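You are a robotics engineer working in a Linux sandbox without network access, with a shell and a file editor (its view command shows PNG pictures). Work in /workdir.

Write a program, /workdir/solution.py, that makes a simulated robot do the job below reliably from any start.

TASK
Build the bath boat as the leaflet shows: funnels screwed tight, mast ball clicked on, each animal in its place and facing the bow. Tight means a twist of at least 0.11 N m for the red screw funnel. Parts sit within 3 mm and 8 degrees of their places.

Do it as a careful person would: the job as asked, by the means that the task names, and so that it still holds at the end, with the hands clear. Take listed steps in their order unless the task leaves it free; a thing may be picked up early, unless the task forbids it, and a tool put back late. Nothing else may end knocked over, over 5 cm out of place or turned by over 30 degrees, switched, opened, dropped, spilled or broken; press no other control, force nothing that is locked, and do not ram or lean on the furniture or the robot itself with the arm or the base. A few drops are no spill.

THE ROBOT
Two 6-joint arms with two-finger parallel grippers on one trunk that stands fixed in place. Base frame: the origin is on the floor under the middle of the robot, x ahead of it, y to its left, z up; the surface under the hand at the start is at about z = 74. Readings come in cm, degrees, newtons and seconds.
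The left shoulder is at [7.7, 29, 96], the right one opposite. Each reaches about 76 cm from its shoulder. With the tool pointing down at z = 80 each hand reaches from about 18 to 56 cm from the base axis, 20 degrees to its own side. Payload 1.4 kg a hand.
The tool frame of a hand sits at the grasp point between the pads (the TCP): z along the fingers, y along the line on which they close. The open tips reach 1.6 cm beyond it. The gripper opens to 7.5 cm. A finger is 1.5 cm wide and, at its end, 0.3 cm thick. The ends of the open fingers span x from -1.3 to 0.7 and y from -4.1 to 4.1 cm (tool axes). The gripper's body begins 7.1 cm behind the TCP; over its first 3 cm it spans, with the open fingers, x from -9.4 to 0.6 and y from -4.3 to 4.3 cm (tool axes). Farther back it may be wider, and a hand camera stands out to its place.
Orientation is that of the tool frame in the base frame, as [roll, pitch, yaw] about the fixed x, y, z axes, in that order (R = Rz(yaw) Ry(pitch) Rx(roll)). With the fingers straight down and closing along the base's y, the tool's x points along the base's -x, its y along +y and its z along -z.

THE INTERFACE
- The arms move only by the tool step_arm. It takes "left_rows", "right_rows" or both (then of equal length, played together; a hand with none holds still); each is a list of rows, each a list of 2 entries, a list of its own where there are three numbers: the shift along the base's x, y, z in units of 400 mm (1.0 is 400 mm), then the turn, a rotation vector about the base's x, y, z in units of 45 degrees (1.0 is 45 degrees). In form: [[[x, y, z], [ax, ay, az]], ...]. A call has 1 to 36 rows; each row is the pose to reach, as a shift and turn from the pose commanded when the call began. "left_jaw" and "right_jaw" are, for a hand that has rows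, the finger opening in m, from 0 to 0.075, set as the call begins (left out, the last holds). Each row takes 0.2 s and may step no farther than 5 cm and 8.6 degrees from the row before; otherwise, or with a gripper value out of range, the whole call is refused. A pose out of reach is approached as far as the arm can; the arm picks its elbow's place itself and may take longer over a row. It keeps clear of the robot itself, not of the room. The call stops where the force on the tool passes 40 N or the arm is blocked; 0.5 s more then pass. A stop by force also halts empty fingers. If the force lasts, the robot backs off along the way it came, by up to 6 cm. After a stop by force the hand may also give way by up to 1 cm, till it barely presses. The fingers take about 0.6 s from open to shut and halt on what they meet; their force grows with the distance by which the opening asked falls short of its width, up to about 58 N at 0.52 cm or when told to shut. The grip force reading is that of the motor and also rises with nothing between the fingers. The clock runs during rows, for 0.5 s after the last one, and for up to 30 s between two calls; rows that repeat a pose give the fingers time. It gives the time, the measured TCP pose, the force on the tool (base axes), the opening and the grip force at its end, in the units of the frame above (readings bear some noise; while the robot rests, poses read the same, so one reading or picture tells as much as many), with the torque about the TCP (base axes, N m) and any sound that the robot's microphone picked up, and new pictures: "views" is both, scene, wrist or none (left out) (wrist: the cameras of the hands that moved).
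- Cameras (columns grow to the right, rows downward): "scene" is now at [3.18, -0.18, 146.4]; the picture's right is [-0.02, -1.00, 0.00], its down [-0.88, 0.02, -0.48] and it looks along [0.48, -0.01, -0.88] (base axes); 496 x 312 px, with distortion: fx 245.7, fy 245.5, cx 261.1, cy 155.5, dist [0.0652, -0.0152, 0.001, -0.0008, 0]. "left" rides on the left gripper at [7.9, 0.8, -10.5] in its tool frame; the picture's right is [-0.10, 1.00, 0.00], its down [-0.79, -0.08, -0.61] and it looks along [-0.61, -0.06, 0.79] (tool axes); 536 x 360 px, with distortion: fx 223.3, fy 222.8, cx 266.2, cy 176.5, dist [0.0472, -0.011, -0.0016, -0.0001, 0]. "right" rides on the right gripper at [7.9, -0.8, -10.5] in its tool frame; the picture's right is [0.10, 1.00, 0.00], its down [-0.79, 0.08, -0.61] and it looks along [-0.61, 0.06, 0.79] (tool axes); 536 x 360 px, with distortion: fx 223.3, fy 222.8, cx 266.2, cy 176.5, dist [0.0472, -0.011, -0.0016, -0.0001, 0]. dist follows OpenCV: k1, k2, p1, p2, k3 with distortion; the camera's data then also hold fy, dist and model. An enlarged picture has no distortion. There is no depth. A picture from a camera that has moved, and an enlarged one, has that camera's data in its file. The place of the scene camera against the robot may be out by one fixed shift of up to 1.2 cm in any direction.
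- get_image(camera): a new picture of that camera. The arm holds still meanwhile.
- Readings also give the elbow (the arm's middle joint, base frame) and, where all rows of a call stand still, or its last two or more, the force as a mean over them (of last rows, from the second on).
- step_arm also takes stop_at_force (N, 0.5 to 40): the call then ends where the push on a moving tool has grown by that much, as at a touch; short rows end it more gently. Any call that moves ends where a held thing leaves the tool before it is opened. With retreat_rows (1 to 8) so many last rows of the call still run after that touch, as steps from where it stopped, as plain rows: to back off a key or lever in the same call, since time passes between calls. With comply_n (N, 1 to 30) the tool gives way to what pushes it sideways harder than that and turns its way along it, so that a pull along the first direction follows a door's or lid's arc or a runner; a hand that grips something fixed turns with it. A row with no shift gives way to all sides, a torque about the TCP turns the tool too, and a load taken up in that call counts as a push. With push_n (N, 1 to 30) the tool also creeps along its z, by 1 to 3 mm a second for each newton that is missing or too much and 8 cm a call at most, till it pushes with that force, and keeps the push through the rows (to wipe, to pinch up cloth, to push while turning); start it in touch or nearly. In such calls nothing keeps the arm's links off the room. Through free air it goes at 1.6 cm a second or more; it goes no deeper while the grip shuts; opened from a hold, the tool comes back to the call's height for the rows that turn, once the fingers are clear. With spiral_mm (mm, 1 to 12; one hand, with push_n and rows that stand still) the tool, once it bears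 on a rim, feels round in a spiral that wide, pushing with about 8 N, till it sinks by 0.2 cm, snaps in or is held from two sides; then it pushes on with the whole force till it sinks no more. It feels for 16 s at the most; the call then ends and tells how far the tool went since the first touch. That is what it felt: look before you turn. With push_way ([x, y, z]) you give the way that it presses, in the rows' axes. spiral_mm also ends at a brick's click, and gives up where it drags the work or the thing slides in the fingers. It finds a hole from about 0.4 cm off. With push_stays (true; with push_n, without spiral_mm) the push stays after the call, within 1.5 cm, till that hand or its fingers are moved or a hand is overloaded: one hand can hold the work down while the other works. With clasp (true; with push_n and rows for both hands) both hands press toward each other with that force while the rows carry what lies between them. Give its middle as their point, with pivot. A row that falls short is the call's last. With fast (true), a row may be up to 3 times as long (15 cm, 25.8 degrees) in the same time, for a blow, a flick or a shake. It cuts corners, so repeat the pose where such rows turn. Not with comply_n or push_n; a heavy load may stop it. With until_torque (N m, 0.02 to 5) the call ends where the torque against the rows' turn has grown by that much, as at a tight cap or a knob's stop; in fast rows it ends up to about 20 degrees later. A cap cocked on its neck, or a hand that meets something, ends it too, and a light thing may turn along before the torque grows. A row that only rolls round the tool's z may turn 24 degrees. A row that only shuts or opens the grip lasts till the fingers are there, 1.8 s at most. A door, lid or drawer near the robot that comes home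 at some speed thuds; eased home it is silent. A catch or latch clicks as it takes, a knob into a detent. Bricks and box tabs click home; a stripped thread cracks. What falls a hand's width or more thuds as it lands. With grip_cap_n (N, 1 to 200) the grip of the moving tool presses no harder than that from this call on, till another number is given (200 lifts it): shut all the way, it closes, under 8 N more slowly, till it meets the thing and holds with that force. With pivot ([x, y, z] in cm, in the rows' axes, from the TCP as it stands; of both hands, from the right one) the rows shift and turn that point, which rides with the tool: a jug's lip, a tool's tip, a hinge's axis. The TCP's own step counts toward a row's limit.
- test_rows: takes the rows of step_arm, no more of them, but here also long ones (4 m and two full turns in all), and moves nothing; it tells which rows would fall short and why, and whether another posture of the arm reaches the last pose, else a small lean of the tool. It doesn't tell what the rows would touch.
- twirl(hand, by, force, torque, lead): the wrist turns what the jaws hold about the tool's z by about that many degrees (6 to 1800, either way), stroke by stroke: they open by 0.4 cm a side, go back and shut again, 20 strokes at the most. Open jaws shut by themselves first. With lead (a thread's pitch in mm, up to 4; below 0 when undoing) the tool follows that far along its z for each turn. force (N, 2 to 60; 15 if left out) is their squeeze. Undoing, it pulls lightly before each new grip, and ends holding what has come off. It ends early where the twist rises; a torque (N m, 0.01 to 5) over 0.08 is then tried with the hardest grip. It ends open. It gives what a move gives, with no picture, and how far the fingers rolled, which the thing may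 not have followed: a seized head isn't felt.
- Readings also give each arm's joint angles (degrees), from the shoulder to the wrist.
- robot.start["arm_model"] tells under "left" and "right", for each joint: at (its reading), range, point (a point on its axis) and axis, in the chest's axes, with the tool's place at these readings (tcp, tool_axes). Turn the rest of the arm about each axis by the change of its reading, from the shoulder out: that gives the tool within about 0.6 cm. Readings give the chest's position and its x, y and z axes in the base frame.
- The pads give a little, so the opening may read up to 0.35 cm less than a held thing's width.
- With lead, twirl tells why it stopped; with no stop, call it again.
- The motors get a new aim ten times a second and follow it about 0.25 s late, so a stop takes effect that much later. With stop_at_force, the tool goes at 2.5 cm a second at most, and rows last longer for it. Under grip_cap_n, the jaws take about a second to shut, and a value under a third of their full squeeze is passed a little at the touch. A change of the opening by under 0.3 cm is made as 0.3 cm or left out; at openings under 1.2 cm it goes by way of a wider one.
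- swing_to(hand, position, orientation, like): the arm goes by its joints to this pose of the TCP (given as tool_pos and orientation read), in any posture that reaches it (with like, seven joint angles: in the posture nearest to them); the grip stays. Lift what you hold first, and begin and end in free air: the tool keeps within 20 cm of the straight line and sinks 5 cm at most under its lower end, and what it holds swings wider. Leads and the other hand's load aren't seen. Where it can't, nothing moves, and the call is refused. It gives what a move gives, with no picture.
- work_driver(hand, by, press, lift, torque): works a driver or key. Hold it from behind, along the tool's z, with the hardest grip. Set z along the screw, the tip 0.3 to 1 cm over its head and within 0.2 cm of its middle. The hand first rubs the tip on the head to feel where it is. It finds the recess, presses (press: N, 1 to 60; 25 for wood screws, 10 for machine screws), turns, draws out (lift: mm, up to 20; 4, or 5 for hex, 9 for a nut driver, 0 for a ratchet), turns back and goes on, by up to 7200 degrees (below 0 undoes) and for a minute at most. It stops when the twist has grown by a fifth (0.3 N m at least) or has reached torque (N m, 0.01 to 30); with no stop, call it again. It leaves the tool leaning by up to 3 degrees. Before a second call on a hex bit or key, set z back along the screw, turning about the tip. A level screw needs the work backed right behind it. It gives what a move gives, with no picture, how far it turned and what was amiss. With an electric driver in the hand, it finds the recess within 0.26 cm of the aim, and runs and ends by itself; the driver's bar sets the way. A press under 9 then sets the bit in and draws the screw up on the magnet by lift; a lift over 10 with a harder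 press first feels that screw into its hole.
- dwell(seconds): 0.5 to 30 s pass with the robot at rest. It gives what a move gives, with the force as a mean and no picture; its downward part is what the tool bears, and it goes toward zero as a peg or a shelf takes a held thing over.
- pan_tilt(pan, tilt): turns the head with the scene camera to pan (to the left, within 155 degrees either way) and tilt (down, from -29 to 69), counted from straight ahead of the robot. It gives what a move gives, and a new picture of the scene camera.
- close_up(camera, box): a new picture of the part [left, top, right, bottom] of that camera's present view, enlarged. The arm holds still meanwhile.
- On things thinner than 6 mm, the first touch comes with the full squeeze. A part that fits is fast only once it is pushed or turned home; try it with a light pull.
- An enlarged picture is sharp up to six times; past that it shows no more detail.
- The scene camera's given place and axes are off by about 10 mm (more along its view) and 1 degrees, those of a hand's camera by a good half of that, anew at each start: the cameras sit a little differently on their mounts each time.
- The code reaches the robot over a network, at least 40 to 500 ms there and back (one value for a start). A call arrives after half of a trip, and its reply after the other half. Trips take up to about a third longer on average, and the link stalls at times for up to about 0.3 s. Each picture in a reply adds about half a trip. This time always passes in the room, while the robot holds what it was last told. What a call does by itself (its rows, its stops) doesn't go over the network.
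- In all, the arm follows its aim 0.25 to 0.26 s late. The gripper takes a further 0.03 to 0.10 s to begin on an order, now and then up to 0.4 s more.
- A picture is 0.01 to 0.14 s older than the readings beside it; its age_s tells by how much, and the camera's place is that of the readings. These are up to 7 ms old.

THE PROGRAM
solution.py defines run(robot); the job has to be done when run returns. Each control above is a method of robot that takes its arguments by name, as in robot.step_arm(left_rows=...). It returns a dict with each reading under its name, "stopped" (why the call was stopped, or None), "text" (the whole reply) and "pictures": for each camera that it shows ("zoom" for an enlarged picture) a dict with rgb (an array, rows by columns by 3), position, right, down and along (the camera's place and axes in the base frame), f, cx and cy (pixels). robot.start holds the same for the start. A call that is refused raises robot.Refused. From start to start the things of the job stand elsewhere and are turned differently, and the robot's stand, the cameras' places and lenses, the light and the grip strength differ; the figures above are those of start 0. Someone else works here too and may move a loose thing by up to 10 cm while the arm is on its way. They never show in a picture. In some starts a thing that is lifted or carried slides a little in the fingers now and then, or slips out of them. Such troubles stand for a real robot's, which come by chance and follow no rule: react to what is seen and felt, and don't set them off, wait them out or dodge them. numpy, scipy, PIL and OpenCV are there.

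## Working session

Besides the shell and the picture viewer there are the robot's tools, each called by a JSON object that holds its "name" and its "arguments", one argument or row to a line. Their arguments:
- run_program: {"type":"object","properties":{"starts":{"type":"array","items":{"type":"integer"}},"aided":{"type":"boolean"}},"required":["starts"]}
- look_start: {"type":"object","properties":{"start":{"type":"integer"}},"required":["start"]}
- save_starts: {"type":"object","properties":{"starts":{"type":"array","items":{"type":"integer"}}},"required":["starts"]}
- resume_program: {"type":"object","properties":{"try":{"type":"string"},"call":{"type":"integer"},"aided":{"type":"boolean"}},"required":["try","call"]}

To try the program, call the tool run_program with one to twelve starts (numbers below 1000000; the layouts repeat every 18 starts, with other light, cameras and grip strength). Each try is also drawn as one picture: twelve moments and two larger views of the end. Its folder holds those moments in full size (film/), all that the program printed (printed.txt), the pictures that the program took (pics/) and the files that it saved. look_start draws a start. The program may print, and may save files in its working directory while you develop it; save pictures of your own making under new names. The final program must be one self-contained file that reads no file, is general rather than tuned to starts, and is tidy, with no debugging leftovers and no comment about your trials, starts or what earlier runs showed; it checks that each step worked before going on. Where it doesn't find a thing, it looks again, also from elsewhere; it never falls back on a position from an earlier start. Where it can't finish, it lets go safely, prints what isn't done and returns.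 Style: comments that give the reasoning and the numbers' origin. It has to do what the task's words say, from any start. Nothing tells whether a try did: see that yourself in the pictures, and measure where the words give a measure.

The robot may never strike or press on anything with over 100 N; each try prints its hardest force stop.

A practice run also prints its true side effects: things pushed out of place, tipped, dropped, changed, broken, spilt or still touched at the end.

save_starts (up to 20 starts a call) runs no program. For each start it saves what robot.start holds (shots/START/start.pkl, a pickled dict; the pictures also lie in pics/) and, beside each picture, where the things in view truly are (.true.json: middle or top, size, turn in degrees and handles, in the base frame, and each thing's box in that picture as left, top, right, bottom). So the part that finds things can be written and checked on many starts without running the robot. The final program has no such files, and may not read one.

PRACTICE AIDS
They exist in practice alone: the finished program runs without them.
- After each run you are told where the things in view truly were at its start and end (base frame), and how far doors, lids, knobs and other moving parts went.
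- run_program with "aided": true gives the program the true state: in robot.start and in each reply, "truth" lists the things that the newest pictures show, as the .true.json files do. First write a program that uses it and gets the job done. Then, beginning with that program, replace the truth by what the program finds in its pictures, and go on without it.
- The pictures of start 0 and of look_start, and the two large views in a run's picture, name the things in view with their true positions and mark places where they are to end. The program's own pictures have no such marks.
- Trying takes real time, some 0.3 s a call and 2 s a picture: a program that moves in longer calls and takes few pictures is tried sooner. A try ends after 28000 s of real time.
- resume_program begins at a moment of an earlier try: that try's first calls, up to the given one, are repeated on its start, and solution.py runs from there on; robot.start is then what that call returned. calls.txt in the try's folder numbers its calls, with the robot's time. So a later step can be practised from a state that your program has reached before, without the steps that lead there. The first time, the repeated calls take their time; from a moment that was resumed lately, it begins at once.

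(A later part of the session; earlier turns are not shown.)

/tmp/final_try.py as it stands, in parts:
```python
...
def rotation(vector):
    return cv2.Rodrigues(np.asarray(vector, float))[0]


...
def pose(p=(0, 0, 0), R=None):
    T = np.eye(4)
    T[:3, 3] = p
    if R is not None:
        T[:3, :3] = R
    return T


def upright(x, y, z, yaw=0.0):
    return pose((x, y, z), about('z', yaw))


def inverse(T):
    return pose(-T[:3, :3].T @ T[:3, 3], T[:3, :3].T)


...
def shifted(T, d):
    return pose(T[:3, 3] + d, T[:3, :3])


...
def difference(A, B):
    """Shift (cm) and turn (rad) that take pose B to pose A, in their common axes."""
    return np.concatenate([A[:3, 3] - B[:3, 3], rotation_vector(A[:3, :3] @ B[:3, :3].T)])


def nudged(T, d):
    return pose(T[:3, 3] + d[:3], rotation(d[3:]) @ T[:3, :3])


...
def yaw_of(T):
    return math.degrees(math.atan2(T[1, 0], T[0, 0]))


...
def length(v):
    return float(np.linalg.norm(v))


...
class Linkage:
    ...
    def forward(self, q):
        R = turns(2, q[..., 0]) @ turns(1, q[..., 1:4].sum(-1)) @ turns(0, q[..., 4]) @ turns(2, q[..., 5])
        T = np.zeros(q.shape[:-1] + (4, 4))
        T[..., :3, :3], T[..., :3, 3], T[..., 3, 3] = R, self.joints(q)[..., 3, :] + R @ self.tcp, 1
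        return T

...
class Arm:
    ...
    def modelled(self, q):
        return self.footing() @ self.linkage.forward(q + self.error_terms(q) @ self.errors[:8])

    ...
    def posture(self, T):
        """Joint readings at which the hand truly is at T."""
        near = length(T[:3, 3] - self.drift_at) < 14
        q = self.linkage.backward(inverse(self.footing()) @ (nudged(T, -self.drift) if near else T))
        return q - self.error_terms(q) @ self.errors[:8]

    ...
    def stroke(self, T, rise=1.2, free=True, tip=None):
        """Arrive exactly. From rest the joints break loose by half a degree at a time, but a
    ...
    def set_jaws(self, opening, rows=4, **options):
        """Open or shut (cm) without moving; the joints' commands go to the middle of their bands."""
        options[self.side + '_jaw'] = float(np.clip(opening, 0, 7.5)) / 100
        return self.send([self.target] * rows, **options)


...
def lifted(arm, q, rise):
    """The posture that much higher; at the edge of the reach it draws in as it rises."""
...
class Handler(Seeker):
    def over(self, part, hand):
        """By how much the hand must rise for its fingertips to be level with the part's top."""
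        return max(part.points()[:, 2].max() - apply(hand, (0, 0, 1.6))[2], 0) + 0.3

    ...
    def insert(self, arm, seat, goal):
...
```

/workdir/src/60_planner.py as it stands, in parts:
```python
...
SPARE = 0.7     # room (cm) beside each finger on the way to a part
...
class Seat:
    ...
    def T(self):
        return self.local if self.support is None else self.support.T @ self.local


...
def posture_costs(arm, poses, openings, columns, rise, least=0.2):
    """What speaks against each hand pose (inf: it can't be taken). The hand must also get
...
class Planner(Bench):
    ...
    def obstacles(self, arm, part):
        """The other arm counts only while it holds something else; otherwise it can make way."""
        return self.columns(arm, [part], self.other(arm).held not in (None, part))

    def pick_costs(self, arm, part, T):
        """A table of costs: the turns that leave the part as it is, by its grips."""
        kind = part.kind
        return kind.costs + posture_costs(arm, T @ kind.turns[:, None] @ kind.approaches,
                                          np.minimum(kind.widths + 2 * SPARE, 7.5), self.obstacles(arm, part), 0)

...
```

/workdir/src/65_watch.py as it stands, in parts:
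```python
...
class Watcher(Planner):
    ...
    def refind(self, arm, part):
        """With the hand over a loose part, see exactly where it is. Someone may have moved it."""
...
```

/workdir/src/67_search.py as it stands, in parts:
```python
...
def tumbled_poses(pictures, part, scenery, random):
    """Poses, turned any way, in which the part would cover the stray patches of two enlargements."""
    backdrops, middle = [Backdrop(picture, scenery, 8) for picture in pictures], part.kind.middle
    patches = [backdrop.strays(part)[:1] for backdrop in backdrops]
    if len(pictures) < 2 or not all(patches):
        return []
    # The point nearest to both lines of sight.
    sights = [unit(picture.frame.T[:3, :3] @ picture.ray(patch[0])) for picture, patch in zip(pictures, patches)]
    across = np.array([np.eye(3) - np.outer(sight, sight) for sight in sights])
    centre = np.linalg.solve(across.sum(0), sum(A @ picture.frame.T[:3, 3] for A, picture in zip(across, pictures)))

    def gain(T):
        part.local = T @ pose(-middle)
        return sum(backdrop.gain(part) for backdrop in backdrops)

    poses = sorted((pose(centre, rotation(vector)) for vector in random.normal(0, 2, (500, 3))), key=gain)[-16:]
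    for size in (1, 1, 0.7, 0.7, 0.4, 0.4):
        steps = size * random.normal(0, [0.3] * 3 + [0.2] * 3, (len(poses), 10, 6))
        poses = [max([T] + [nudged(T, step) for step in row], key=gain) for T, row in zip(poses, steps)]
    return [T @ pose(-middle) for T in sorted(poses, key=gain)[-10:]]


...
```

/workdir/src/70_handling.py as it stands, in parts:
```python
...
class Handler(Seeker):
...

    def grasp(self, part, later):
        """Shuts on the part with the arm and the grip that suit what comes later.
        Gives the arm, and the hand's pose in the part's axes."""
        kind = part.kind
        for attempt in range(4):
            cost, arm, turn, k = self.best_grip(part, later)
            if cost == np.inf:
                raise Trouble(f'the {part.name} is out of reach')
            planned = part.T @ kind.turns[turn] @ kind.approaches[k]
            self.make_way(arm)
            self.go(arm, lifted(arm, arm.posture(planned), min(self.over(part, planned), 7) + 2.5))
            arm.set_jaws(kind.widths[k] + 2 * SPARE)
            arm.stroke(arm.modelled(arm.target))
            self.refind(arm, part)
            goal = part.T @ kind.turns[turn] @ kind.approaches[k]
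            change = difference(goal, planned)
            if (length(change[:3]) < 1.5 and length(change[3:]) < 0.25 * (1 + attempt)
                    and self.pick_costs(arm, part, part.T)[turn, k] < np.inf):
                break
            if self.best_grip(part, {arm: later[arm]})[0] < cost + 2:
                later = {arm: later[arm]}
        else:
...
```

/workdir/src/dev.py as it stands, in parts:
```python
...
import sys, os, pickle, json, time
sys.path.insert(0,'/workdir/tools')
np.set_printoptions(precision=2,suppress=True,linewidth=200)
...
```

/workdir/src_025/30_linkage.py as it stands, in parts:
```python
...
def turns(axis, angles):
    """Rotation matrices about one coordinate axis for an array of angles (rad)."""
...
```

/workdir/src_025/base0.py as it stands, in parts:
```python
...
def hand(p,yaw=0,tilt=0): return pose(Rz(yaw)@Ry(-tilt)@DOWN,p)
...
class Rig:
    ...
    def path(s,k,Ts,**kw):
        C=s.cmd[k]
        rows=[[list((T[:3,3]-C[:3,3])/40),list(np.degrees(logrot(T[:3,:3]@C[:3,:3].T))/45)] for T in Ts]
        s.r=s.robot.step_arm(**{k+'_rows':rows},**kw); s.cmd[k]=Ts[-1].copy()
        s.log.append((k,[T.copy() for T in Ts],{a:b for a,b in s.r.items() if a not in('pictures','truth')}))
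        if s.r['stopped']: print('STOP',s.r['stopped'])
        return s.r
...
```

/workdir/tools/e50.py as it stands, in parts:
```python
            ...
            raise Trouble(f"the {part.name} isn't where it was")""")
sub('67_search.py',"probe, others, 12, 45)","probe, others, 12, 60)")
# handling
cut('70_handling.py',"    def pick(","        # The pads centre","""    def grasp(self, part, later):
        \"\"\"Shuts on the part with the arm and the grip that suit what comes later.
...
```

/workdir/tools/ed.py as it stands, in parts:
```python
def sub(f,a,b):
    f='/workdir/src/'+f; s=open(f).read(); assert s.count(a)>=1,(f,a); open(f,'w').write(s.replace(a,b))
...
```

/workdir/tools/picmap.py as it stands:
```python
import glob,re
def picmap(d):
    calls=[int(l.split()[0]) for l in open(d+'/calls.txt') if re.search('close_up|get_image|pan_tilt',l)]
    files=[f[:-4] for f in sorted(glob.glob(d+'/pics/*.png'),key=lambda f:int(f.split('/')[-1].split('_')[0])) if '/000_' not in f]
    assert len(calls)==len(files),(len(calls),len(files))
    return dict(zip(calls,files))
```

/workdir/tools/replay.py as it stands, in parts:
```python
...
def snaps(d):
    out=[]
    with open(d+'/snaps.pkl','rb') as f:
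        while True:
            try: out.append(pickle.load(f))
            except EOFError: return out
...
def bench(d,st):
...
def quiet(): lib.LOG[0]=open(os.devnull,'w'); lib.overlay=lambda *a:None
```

```bash
cd /workdir; awk '$1+0>=820 && $1+0<=838' runs/043_start237/log.txt | cut -c1-200; sed -n 826,840p runs/043_start237/calls.txt; cat src/dev.py | sed -n 1,116p | grep -n -E "stroke|STOPPED|REPLY|force" | cut -c1-220; python - <<'EOF'
import sys; sys.path.insert(0,'tools')
from picmap import picmap
import cv2,numpy as np
m=picmap('runs/043_start237'); ks=[k for k in m if 825<=k<=856]; print(ks)
ims=[cv2.resize(cv2.imread(m[k]+'.png'),(536,350)) for k in (831,853)]
cv2.imwrite('pics/a.png',np.hstack(ims))
EOF
grep -h "come down" runs/04[03]_*/log.txt runs/038_*/log.txt | python -c "
import sys,re,numpy as np
big=0;n=0
for l in sys.stdin:
    v=np.array(re.findall(r'-?\d+\.\d*',l[l.index('['):]),float)[:3]; n+=1
    if np.linalg.norm(v)>1.0: print(l.strip())
print(n)"
```

```text
 820 1365 tighten -42 0.36 [ 0.5  0.5  0.1  0.1  0.1 -2.1]
 824 1376 CHECKPOINT 9 call 824
 824 1376 ===== 9 mast
 831 1389 refind mast 0.90 [ 0.08 -0.01  0.  ] [ 0.  0. -0.] 0.01
 834 1397 come down mast [-2.99 -1.13 -6.14]
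 835 1399 come down mast [-0.42 -0.05  0.5 ]
 836 1401 come down mast [0.47 0.3  0.01]
 837 1404 come down mast [ 0.27  0.33 -0.13]
 838 1406 come down mast [0.33 0.2  0.1 ]
826 1376.7 s close_up
827 1381.2 s step_arm
828 1385.3 s step_arm
829 1386.8 s step_arm
830 1389.0 s step_arm
831 1389.2 s close_up
832 1391.5 s step_arm
833 1394.5 s step_arm
834 1396.8 s step_arm
835 1399.0 s step_arm
836 1401.3 s step_arm
837 1403.7 s step_arm
838 1406.0 s step_arm
839 1407.8 s step_arm
840 1409.5 s step_arm
17:                if any(w in line.lower() for w in('sound','heard','click','thud','crack','reach')): log('  REPLY',line[:200])
18:            if r.get('stopped'): log('  STOPPED',r['stopped'])
46:    elif what=='stroke': pass
[825, 826, 831, 843, 844, 845, 846, 847, 848, 849, 850, 853, 854, 855, 856]
147  180 come down hull [-0.3   0.08 -0.97]
826 1329 come down mast [-1.86 -0.44 -6.16]
827 1332 come down mast [-1.81 -0.08 -6.15]
828 1334 come down mast [-2.86 -0.07 -6.17]
829 1336 come down mast [-0.25  0.22  1.2 ]
830 1338 come down mast [1.2  0.22 0.74]
834 1397 come down mast [-2.99 -1.13 -6.14]
485  870 come down deck [-0.52 -0.37 -1.13]
486  872 come down deck [-0.48 -0.29 -1.11]
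173  244 come down hull [-0.63  0.69 -4.85]
174  246 come down hull [-0.6   0.68 -4.86]
423  591 come down funnel [0.23 0.17 1.16]
347  605 come down cabin [ 0.29 -0.06  0.99]
1035
```

View /workdir/pics/a.png

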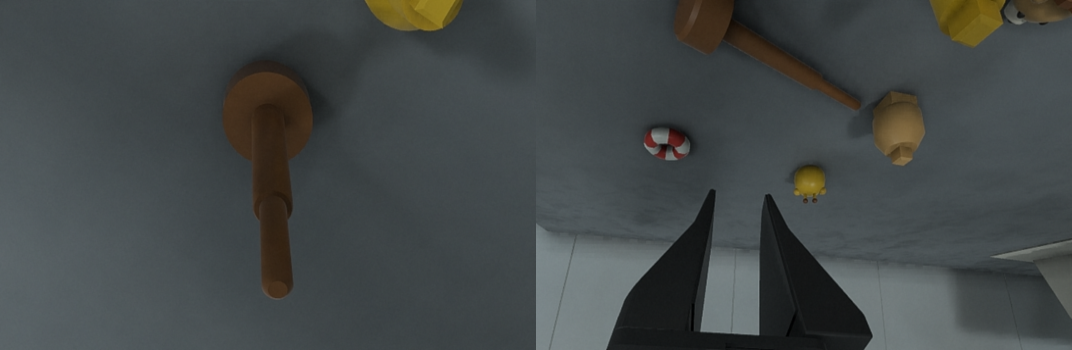

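```bash
cd /workdir; cat src/50_room.py | sed -n 60,132p; sed -n 1,89p src/30_linkage.py | grep -n -E "LOW|HIGH|def " ; grep -l "come down mast \[-1.86" runs/0*/log.txt; grep -h -B3 -A10 "come down mast \[-1.86" runs/0*/log.txt | cut -c1-160; grep -h -B2 -A6 "come down hull \[-0.63" runs/0*/log.txt | cut -c1-160; grep -h "grip mast" runs/04[03]_*/log.txt runs/038_*/log.txt | sed 's/.*width//' | sort -k6 -n | awk '{print}' | head -60
```

```text
        middles.append(apply(load.local, load.kind.points) @ T[:, :3, :3].transpose(0, 2, 1) + T[:, None, :3, 3])
        radii.append(np.full(len(load.kind.points), 0.1))
    return np.concatenate(middles, 1).astype(np.float32), np.concatenate(radii).astype(np.float32)


def arm_columns(arm, postures, berth=BERTH):
    """The other arm as an obstacle, in all of these postures."""
    middles, radii = arm_spheres(arm, np.array(postures), arm.opening)
    radii[0] = 3   # stands for the fingers
    large = radii > 1.4
    middles, r = middles[:, large].reshape(-1, 3), np.tile(radii[large] + berth, len(postures))
    return np.column_stack([middles[:, :2], r * 0 + 1, r * 0, middles[:, 2] + r, r, r, r]).astype(np.float32)


def clearance(middles, radii, columns, horizon=3.0):
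    """For each posture the least distance (cm) to a column, up to the horizon."""
    least = np.full(len(middles), horizon, np.float32)
    low, high = (middles - radii[:, None]).min(0), (middles + radii[:, None]).max(0)
    for x, y, c, s, top, long, wide, corner in columns:
        extent = math.hypot(long, wide) + horizon
        near = np.flatnonzero((low[:, 0] < x + extent) & (high[:, 0] > x - extent) & (low[:, 1] < y + extent)
                              & (high[:, 1] > y - extent) & (low[:, 2] < top + horizon))
        if len(near):
            dx, dy, dz = (middles[:, near] - np.float32([x, y, top])).transpose(2, 0, 1)
            u, v = np.abs(c * dx + s * dy) - (long - corner), np.abs(c * dy - s * dx) - (wide - corner)
            side = np.hypot(np.maximum(u, 0), np.maximum(v, 0)) + np.minimum(np.maximum(u, v), 0) - corner
            d = np.hypot(np.maximum(side, 0), np.maximum(dz, 0)) + np.minimum(np.maximum(side, dz), 0)
            least = np.minimum(least, (d - radii[near]).min(1))
    return least


def over_table(middles, radii):
    return (middles[..., 2] - radii).min(1) - TABLE


def lifted(arm, q, rise):
    """The posture that much higher; at the edge of the reach it draws in as it rises."""
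    linkage = arm.linkage
    poses = np.tile(raised(linkage.forward(q), rise), (100, 1, 1))
    poses[:, :3, 3] -= np.outer(np.arange(100) * 0.15, turns(2, q[0])[:, 0])
    options = linkage.backward(poses)
    bent = options[:, 2] > min(q[2] - 1e-3, math.radians(18))
    return np.clip(options[bent.argmax() if bent.any() else -1],
                   np.minimum(linkage.LOW, q), np.maximum(linkage.HIGH, q))


def route(arm, goal, columns, wanted=2.5):
    """A way to the goal: up, across by the joints, and down. The lowest way that keeps the
    wanted distance (cm) is taken. Gives the distance that it keeps, and its corners."""

    def room(a, b, n):
        middles, radii = arm_spheres(arm, np.linspace(a, b, n), arm.opening, arm.held)
        return np.minimum(clearance(middles, radii, columns, wanted + 1), over_table(middles, radii))

    def climbs(q):
        """Postures above an end; on the way up nothing may come nearer than it is there."""
        found, least = [(0, q)], min(room(q, q, 1)[0], wanted / 2) - 0.35
        for rise in (2, 4, 7, 10, 13, 16, 20, 24):
            top = lifted(arm, q, rise)
            if room(found[-1][1], top, 4).min() < least:
                break
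            found.append((rise, top))
        return found

    ups, downs = climbs(arm.target), climbs(goal)
    best = (-np.inf, None)
    for i, k in sorted(np.ndindex(len(ups), len(downs)), key=lambda pair: ups[pair[0]][0] + downs[pair[1]][0]):
        spare = room(ups[i][1], downs[k][1], 36).min()
        if spare > best[0] + 0.1:
            best = spare, [top for _, top in ups[1:i + 1] + downs[k::-1]]
        if spare >= wanted:
            break
    return best
5:def turns(axis, angles):
19:    LOW = np.radians([-135, -60, 10, -70, -80, -114])
20:    HIGH = np.radians([135, 112, 150, 98, 80, 114])
22:    def __init__(self, model, chest):
31:    def joints(self, q):
39:    def forward(self, q):
45:    def backward(self, T):
59:    def margin(self, q):
61:        return np.degrees(np.minimum(q - self.LOW, self.HIGH - q).min(-1))
63:    def axes(self, q):
72:    def jacobian(self, q, point=None):
78:    def gravity(self, q):
runs/040_start93/log.txt
 816 1310 CHECKPOINT 9 call 816
 816 1310 ===== 9 mast
 823 1322 refind mast 0.84 [0.21 0.18 0.  ] [ 0.  0. -0.] 0.02
 826 1329 come down mast [-1.86 -0.44 -6.16]
 827 1332 come down mast [-1.81 -0.08 -6.15]
 828 1334 come down mast [-2.86 -0.07 -6.17]
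 829 1336 come down mast [-0.25  0.22  1.2 ]
 830 1338 come down mast [1.2  0.22 0.74]
 831 1340 come down mast [0.67 0.35 0.03]
 832 1342 come down mast [0.61 0.16 0.09]
 832 1342 TROUBLE the fingers don't get round the mast
 836 1349 share mast 0.13 was 0.87
 836 1349 TROUBLE something has been moved
 838 1349 survey []  MISSING ['mast']
 166  227 confirm hull [0.11 0.09 0.  ] 0.03 0.22 0.86
 170  236 refind hull 0.84 [-0.05 -0.21 -0.  ] [ 0.   0.  -0.3] 0.03
 173  244 come down hull [-0.63  0.69 -4.85]
 174  246 come down hull [-0.6   0.68 -4.86]
 174  246 TROUBLE the fingers don't get round the hull
 182  266 refind hull 0.92 [ 0.08 -0.07  0.  ] [-0.   0.   0.1] 0.04
 185  274 come down hull [ 0.18 -0.06  0.38]
 186  276 come down hull [ 0.04 -0.09  0.15]
 187  278 grip hull left 0.71 tilt 9.96 miss [0.06 0.09 0.15] width 1.00 0.91 [-49.  62.  30.  83.  -5. -51.]
 1.00 0.86 [-26.  57.  61.  31.  27.  61.]
 1.00 0.89 [ -8.  67.  38.  68.  23. 105.]
 1.00 0.86 [-12.  59.  54.  44.   6.  -3.]
 1.00 0.87 [-8. 25. 97. 51. -2. -5.]
 1.00 0.90 [-8. 25. 97. 51. -1. -5.]
 1.00 0.88 [17. 26. 96. 53. -1.  2.]
 1.00 0.89 [17. 26. 96. 53. -0.  3.]
 1.00 0.90 [16. 31. 89. 57. -1.  3.]
 1.00 0.88 [16. 31. 89. 58. -1.  2.]
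 1.00 0.86 [-13.  32.  88.  59.  -1.   2.]
 1.00 0.87 [-13.  31.  89.  59.  -1.   1.]
 1.00 0.88 [ 2. 48. 60. 72.  0. -1.]
 1.00 0.86 [-5. 30. 92. 61.  1. -5.]
 1.00 0.87 [-5. 30. 92. 61.  1. -5.]
 1.00 0.86 [-4. 34. 85. 62.  0. -4.]
 1.00 0.88 [-4. 34. 85. 62.  0. -4.]
 1.00 0.86 [-4. 41. 72. 66.  2. -4.]
 1.00 0.89 [-4. 42. 71. 67.  2. -4.]
 1.00 0.87 [-22.  46.  65.  73.   1.  -6.]
 1.00 0.88 [-14.  61.  36.  73.  -0.  -1.]
 1.00 0.88 [-21.  50.  56.  73.  -1.  -5.]
 1.00 0.88 [-22.  45.  65.  73.   1.  -5.]
 1.00 0.90 [-22.  45.  65.  73.   1.  -5.]
 1.00 0.87 [-13.  61.  35.  74.  -1.  -2.]
 1.00 0.88 [-25.  51.  54.  78.   1.  -0.]
 1.00 0.89 [-25.  51.  55.  78.   1.  -1.]
 1.00 0.86 [-27.  58.  39.  80.   0.  60.]
 1.00 0.90 [-30.  53.  50.  80.   1.  -3.]
 1.00 0.86 [-26.  61.  36.  81.   0.  46.]
 1.00 0.87 [-14.  56.  45.  81.  -1.  -1.]
 1.00 0.89 [-15.  61.  37.  85.  -0. -16.]
 1.00 0.00 [-19.  61.  36.  86.  -0.  54.]
 1.00 0.88 [-26.  64.  27.  88.   1.  46.]
 1.00 0.89 [ 13.  23. 103.  58.  -0.   1.]
 1.00 0.90 [ 13.  23. 103.  57.  -1.   0.]
 1.00 0.88 [ -5.  21. 105.  56.   3.  -5.]
 1.00 0.88 [ -5.  21. 105.  57.   3.  -6.]
 1.00 0.86 [ 16.  16. 113.  30.   2.   1.]
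```

```bash
cd /workdir; cat > tools/t68.py <<'EOF'
from replay import *
quiet()
for run,n0,name in (('043_start237',830,'mast'),('040_start93',822,'mast')):
    d='/workdir/runs/'+run
    for st in snaps(d):
        if st['n']==n0 and st['what']=='refind':
            B,args,kw=bench(d,st); arm,p=args
            B.refind(arm,p)
            print(run,p.T[:3,3],'hand',arm.hand.T[:3,3],np.degrees(arm.q).round(1),'drift',arm.drift, 'bias',arm.bias)
            q=arm.posture(shifted(arm.hand.T,(*(p.T-arm.hand.T)[:2,3],0))); 
            costs=B.pick_costs(arm,p,p.T); hands=p.T@p.kind.turns[:,None]@p.kind.approaches
            dist=np.array([[length(difference(h,arm.hand.T)[3:]) for h in row] for row in hands]); t,k=np.unravel_index((dist+0.001*np.minimum(costs,50)).argmin(),dist.shape)
            goal=hands[t,k]; q=arm.posture(goal); print('goal',goal[:3,3],np.degrees(q).round(1),'over',B.over(p,goal))
            for r in (0.6,2,4,B.over(p,goal)+.5,9.5):
                u=lifted(arm,q,r); print(r,np.degrees(u).round(1),(inverse(goal)@arm.modelled(u))[:3,3], (inverse(goal)@nudged(arm.modelled(u),arm.drift))[:3,3])
EOF
python tools/t68.py; sed -n 1,60p src/30_linkage.py
```

```text
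043_start237 [ 51.97 -41.61  74.  ] hand [ 53.48 -42.18  90.77] [-18.7  59.4  17.7  98.8  -0.3  54.3] drift [ 0.05 -0.02 -0.09 -0.   -0.    0.  ] bias [ 0.05  0.1   0.08 -0.   -0.    0.  ]
goal [ 51.95 -41.51  81.8 ] [-18.5  61.6  34.4  86.2  -0.2  54.4] over 6.499936219590398
0.6 [-18.5  61.3  33.5  87.4  -0.2  54.4] [ 0.03 -0.04 -0.69] [-0.  -0.  -0.6]
2 [-18.5  61.   30.9  90.3  -0.2  54.4] [ 0.02 -0.04 -2.09] [-0.01 -0.   -2.  ]
4 [-18.5  61.1  26.3  94.9  -0.2  54.4] [ 0.02 -0.05 -4.09] [-0.02 -0.01 -4.  ]
6.999936219590398 [-18.5  61.2  19.1  98.   -0.2  54.4] [-0.72  1.05 -6.98] [-0.75  1.09 -6.89]
9.5 [-18.5  58.6  18.4  98.   -0.2  54.4] [-1.01  1.48 -9.47] [-1.04  1.52 -9.39]
040_start93 [ 51.35 -41.49  74.  ] hand [ 52.73 -42.22  90.85] [-18.8  58.6  18.9  98.4  -0.3  54.4] drift [ 0.06 -0.09 -0.15 -0.01 -0.    0.  ] bias [-0.14  0.17 -0.31 -0.   -0.    0.  ]
goal [ 51.33 -41.39  81.8 ] [-18.5  61.5  34.4  86.4  -0.3  54.3] over 6.499886261322206
0.6 [-18.5  61.3  33.4  87.5  -0.3  54.3] [ 0.09 -0.04 -0.75] [-0.  -0.  -0.6]
2 [-18.5  61.   30.8  90.4  -0.3  54.3] [ 0.08 -0.04 -2.15] [-0.01 -0.01 -2.  ]
4 [-18.5  61.1  26.1  95.1  -0.3  54.3] [ 0.07 -0.05 -4.15] [-0.03 -0.01 -4.  ]
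6.999886261322206 [-18.5  61.2  18.9  98.   -0.3  54.3] [-0.73  1.13 -7.03] [-0.82  1.17 -6.88]
9.5 [-18.5  58.6  18.2  98.   -0.3  54.3] [-1.03  1.56 -9.53] [-1.13  1.6  -9.39]
# --------------------------------------------------------------------------
# Arm kinematics
# --------------------------------------------------------------------------

def turns(axis, angles):
    """Rotation matrices about one coordinate axis for an array of angles (rad)."""
    c, s = np.cos(angles), np.sin(angles)
    R = np.zeros(np.shape(angles) + (3, 3))
    i, j = (axis + 1) % 3, (axis + 2) % 3
    R[..., axis, axis], R[..., i, i], R[..., j, j], R[..., i, j], R[..., j, i] = 1, c, c, -s, s
    return R


class Linkage:
    """Closed-form kinematics, for whole arrays of poses. The joints (rad) are: azimuth, three
    pitches (0 is straight on), the wrist's sideways bend and its roll."""

    # The model's ranges with a margin for the joints' sag; the elbow stays off its stretch.
    LOW = np.radians([-135, -60, 10, -70, -80, -114])
    HIGH = np.radians([135, 112, 150, 98, 80, 114])

    def __init__(self, model, chest):
        base, shoulder, _, elbow, wrist, bend, roll = np.array(model['point']) + chest
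        roll_axis = unit(np.array(model['axis'][6]))
        centre = roll + roll_axis * ((bend - roll) @ roll_axis)
        self.base = np.array([base[0], base[1], shoulder[2]])
        self.offset = length(shoulder - self.base)
        self.links = np.array([length(elbow - shoulder), length(wrist - elbow), length(centre - wrist)])
        self.tcp = np.array(model['tool_axes']) @ (np.array(model['tcp']) + chest - centre)

    def joints(self, q):
        """Places of the shoulder, the elbow, the wrist's pitch joint and the wrist's centre."""
        pitch = np.cumsum(q[..., 1:4], -1)
        zero = np.zeros(q.shape[:-1] + (1,))
        out = self.offset + np.concatenate([zero, np.cumsum(self.links * np.sin(pitch), -1)], -1)
        up = np.concatenate([zero, np.cumsum(self.links * np.cos(pitch), -1)], -1)
        return self.base + np.stack([out * np.cos(q[..., :1]), out * np.sin(q[..., :1]), up], -1)

    def forward(self, q):
        R = turns(2, q[..., 0]) @ turns(1, q[..., 1:4].sum(-1)) @ turns(0, q[..., 4]) @ turns(2, q[..., 5])
        T = np.zeros(q.shape[:-1] + (4, 4))
        T[..., :3, :3], T[..., :3, 3], T[..., 3, 3] = R, self.joints(q)[..., 3, :] + R @ self.tcp, 1
        return T

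    def backward(self, T):
        """Elbow-up joints; beyond the reach the elbow comes out straight, which is out of range."""
        centre = T[..., :3, 3] - T[..., :3, :3] @ self.tcp - self.base
        azimuth = np.arctan2(centre[..., 1], centre[..., 0])
        M = turns(2, -azimuth) @ T[..., :3, :3]
        pitch = np.arctan2(M[..., 0, 2], M[..., 2, 2]) % (2 * np.pi)
        upper, fore, short = self.links
        out = np.hypot(centre[..., 0], centre[..., 1]) - self.offset - short * np.sin(pitch)
        up = centre[..., 2] - short * np.cos(pitch)
        elbow = np.arccos(np.clip((out ** 2 + up ** 2 - upper ** 2 - fore ** 2) / (2 * upper * fore), -1, 1))
        shoulder = np.arctan2(out, up) - np.arctan2(fore * np.sin(elbow), upper + fore * np.cos(elbow))
        return np.stack([azimuth, shoulder, elbow, pitch - shoulder - elbow,
                         -np.arcsin(np.clip(M[..., 1, 2], -1, 1)), np.arctan2(M[..., 1, 0], M[..., 1, 1])], -1)

    def margin(self, q):
        """Degrees to the nearest joint limit; below zero the posture can't be taken."""
```

```bash
cd /workdir; cat > /tmp/e.py <<'EOF'
import sys; sys.path.insert(0,'/workdir/tools')
from ed import *
sub('70_handling.py','''    def grasp(self, part, later):
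''','''    def opening_for(self, arm, part, hand, width):
        """At the end of its reach, or on to a part that leans, the hand doesn't come down along the
        part's axis. As far as there is room, the fingers open wider by that, or one would land on top."""
        q, axis = arm.posture(hand), part.T[:3, 2]
        way = (arm.linkage.forward(lifted(arm, q, self.over(part, hand) + 0.5)) - arm.linkage.forward(q))[:3, 3]
        aslant = abs((way - axis * (way @ axis)) @ hand[:3, 1])
        openings = np.minimum(width + 2 * np.linspace(SPARE, SPARE + min(aslant, 1.5), 6), 7.5)
        costs = posture_costs(arm, np.tile(hand, (6, 1, 1)), openings, self.obstacles(arm, part), 0)
        return max(openings[costs < costs[0] + 1.5], default=openings[0])

    def grasp(self, part, later):
''')
sub('70_handling.py','''            arm.set_jaws(kind.widths[k] + 2 * SPARE)
            arm.stroke(arm.modelled(arm.target))
''','''            arm.set_jaws(self.opening_for(arm, part, planned, kind.widths[k]))
            arm.stroke(arm.modelled(arm.target))
''')
sub('67_search.py','''    poses = sorted((pose(centre, rotation(vector)) for vector in random.normal(0, 2, (500, 3))), key=gain)[-16:]
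''','''    poses = [pose(centre, rotation(vector)) for vector in random.normal(0, 2, (500, 3))]
    if part.kind.radius > 10:   # too wide to roll over, though one edge may lie up on something
        poses = [upright(*centre, yaw_of(T)) @ pose(random.normal(0, 1, 3), rotation(random.normal(0, (0.4, 0.15, 0))))
                 for T in poses]
    poses = sorted(poses, key=gain)[-16:]
''')
EOF
python /tmp/e.py; grep -n "snap" src/dev.py | cut -c1-250; cat > tools/t69.py <<'EOF'
from replay import *
import io
d='/workdir/runs/043_start243'
lib.overlay=lambda *a:None
S=[st for st in snaps(d) if st['what']=='see_leaning' or st['what']=='inspect']
print([(st['what'],st['n']) for st in S])
EOF
python tools/t69.py
```

```text
83:def snapped(name):
89:            with open('snaps.pkl','ab') as out: pickle.dump(st,out)
93:    for _n in('refind','measure','confirm','check_load','check_table','check_boat','locate'): snapped(_n)
[]
```

```bash
cd /workdir && ls && ls src backup tools && wc -l src/*.py && cat tools/t68.py && diff -r src backup/src_042
```

```text
F.json
P.json
backup
cams.pkl
dev.json
off
pics
runs
scenes.pkl
shots
sight.pkl
solution.py
src
src_025
start0
tools
backup:
solution_042.py
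src_038
src_039
src_041
src_042
src_before_032
src_before_035
src_before_036
src_before_038

src:
10_geom.py
20_mesh.py
25_shapes.py
30_linkage.py
35_parts.py
40_vision.py
42_eyes.py
45_arm.py
50_room.py
55_bench.py
60_planner.py
65_watch.py
67_search.py
70_handling.py
80_job.py
90_run.py
base0.py
dev.py
dev_models.py
kin0.py
x_body.py
x_cal.py
x_cam.py
x_far.py
x_job.py
x_meet.py
x_pos.py
x_setup.py
x_str.py
x_tiles.py
x_top.py

tools:
at.sh
ba.py
build.py
ck.py
e50.py
ed.py
ends.py
fake.py
fba.py
final.py
go.sh
lay.py
lib.py
lint.py
picmap.py
rect.py
refine.py
replay.py
sheet.py
show.sh
sum.sh
t1.py
t10.py
t11.py
t12.py
t13.py
t14.py
t15.py
t16.py
t17.py
t18.py
t19.py
t2.py
t20.py
t21.py
t22.py
t3.py
t30.py
t31.py
t32.py
t33.py
t34.py
t35.py
t4.py
t40.py
t41.py
t42.py
t43.py
t44.py
t45.py
t46.py
t47.py
t48.py
t49.py
t5.py
t50.py
t51.py
t52.py
t53.py
t54.py
t55.py
t56.py
t57.py
t58.py
t59.py
t6.py
t60.py
t61.py
t62.py
t63.py
t64.py
t65.py
t66.py
t67.py
t68.py
t69.py
t7.py
t8.py
t9.py
v.py
   125 src/10_geom.py
   113 src/20_mesh.py
   184 src/25_shapes.py
    89 src/30_linkage.py
   176 src/35_parts.py
   368 src/40_vision.py
   248 src/42_eyes.py
   224 src/45_arm.py
   132 src/50_room.py
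   228 src/55_bench.py
   255 src/60_planner.py
   277 src/65_watch.py
   174 src/67_search.py
   388 src/70_handling.py
   232 src/80_job.py
     8 src/90_run.py
    38 src/base0.py
   116 src/dev.py
   118 src/dev_models.py
    21 src/kin0.py
    20 src/x_body.py
    64 src/x_cal.py
    21 src/x_cam.py
    68 src/x_far.py
    35 src/x_job.py
    22 src/x_meet.py
    39 src/x_pos.py
     2 src/x_setup.py
    16 src/x_str.py
    15 src/x_tiles.py
    40 src/x_top.py
  3856 total
from replay import *
quiet()
for run,n0,name in (('043_start237',830,'mast'),('040_start93',822,'mast')):
    d='/workdir/runs/'+run
    for st in snaps(d):
        if st['n']==n0 and st['what']=='refind':
            B,args,kw=bench(d,st); arm,p=args
            B.refind(arm,p)
            print(run,p.T[:3,3],'hand',arm.hand.T[:3,3],np.degrees(arm.q).round(1),'drift',arm.drift, 'bias',arm.bias)
            q=arm.posture(shifted(arm.hand.T,(*(p.T-arm.hand.T)[:2,3],0))); 
            costs=B.pick_costs(arm,p,p.T); hands=p.T@p.kind.turns[:,None]@p.kind.approaches
            dist=np.array([[length(difference(h,arm.hand.T)[3:]) for h in row] for row in hands]); t,k=np.unravel_index((dist+0.001*np.minimum(costs,50)).argmin(),dist.shape)
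            goal=hands[t,k]; q=arm.posture(goal); print('goal',goal[:3,3],np.degrees(q).round(1),'over',B.over(p,goal))
            for r in (0.6,2,4,B.over(p,goal)+.5,9.5):
                u=lifted(arm,q,r); print(r,np.degrees(u).round(1),(inverse(goal)@arm.modelled(u))[:3,3], (inverse(goal)@nudged(arm.modelled(u),arm.drift))[:3,3])
diff -r src/67_search.py backup/src_042/67_search.py
61,65c61
<     poses = [pose(centre, rotation(vector)) for vector in random.normal(0, 2, (500, 3))]
<     if part.kind.radius > 10:   # too wide to roll over, though one edge may lie up on something
<         poses = [upright(*centre, yaw_of(T)) @ pose(random.normal(0, 1, 3), rotation(random.normal(0, (0.4, 0.15, 0))))
<                  for T in poses]
<     poses = sorted(poses, key=gain)[-16:]
---
>     poses = sorted((pose(centre, rotation(vector)) for vector in random.normal(0, 2, (500, 3))), key=gain)[-16:]
diff -r src/70_handling.py backup/src_042/70_handling.py
23,32d22
<     def opening_for(self, arm, part, hand, width):
<         """At the end of its reach, or on to a part that leans, the hand doesn't come down along the
<         part's axis. As far as there is room, the fingers open wider by that, or one would land on top."""
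<         q, axis = arm.posture(hand), part.T[:3, 2]
<         way = (arm.linkage.forward(lifted(arm, q, self.over(part, hand) + 0.5)) - arm.linkage.forward(q))[:3, 3]
<         aslant = abs((way - axis * (way @ axis)) @ hand[:3, 1])
<         openings = np.minimum(width + 2 * np.linspace(SPARE, SPARE + min(aslant, 1.5), 6), 7.5)
<         costs = posture_costs(arm, np.tile(hand, (6, 1, 1)), openings, self.obstacles(arm, part), 0)
<         return max(openings[costs < costs[0] + 1.5], default=openings[0])
< 
44c34
<             arm.set_jaws(self.opening_for(arm, part, planned, kind.widths[k]))
---
>             arm.set_jaws(kind.widths[k] + 2 * SPARE)
diff -r src/80_job.py backup/src_042/80_job.py
41d40
<                 print(f'Looking and trying again, since {trouble}.')
```

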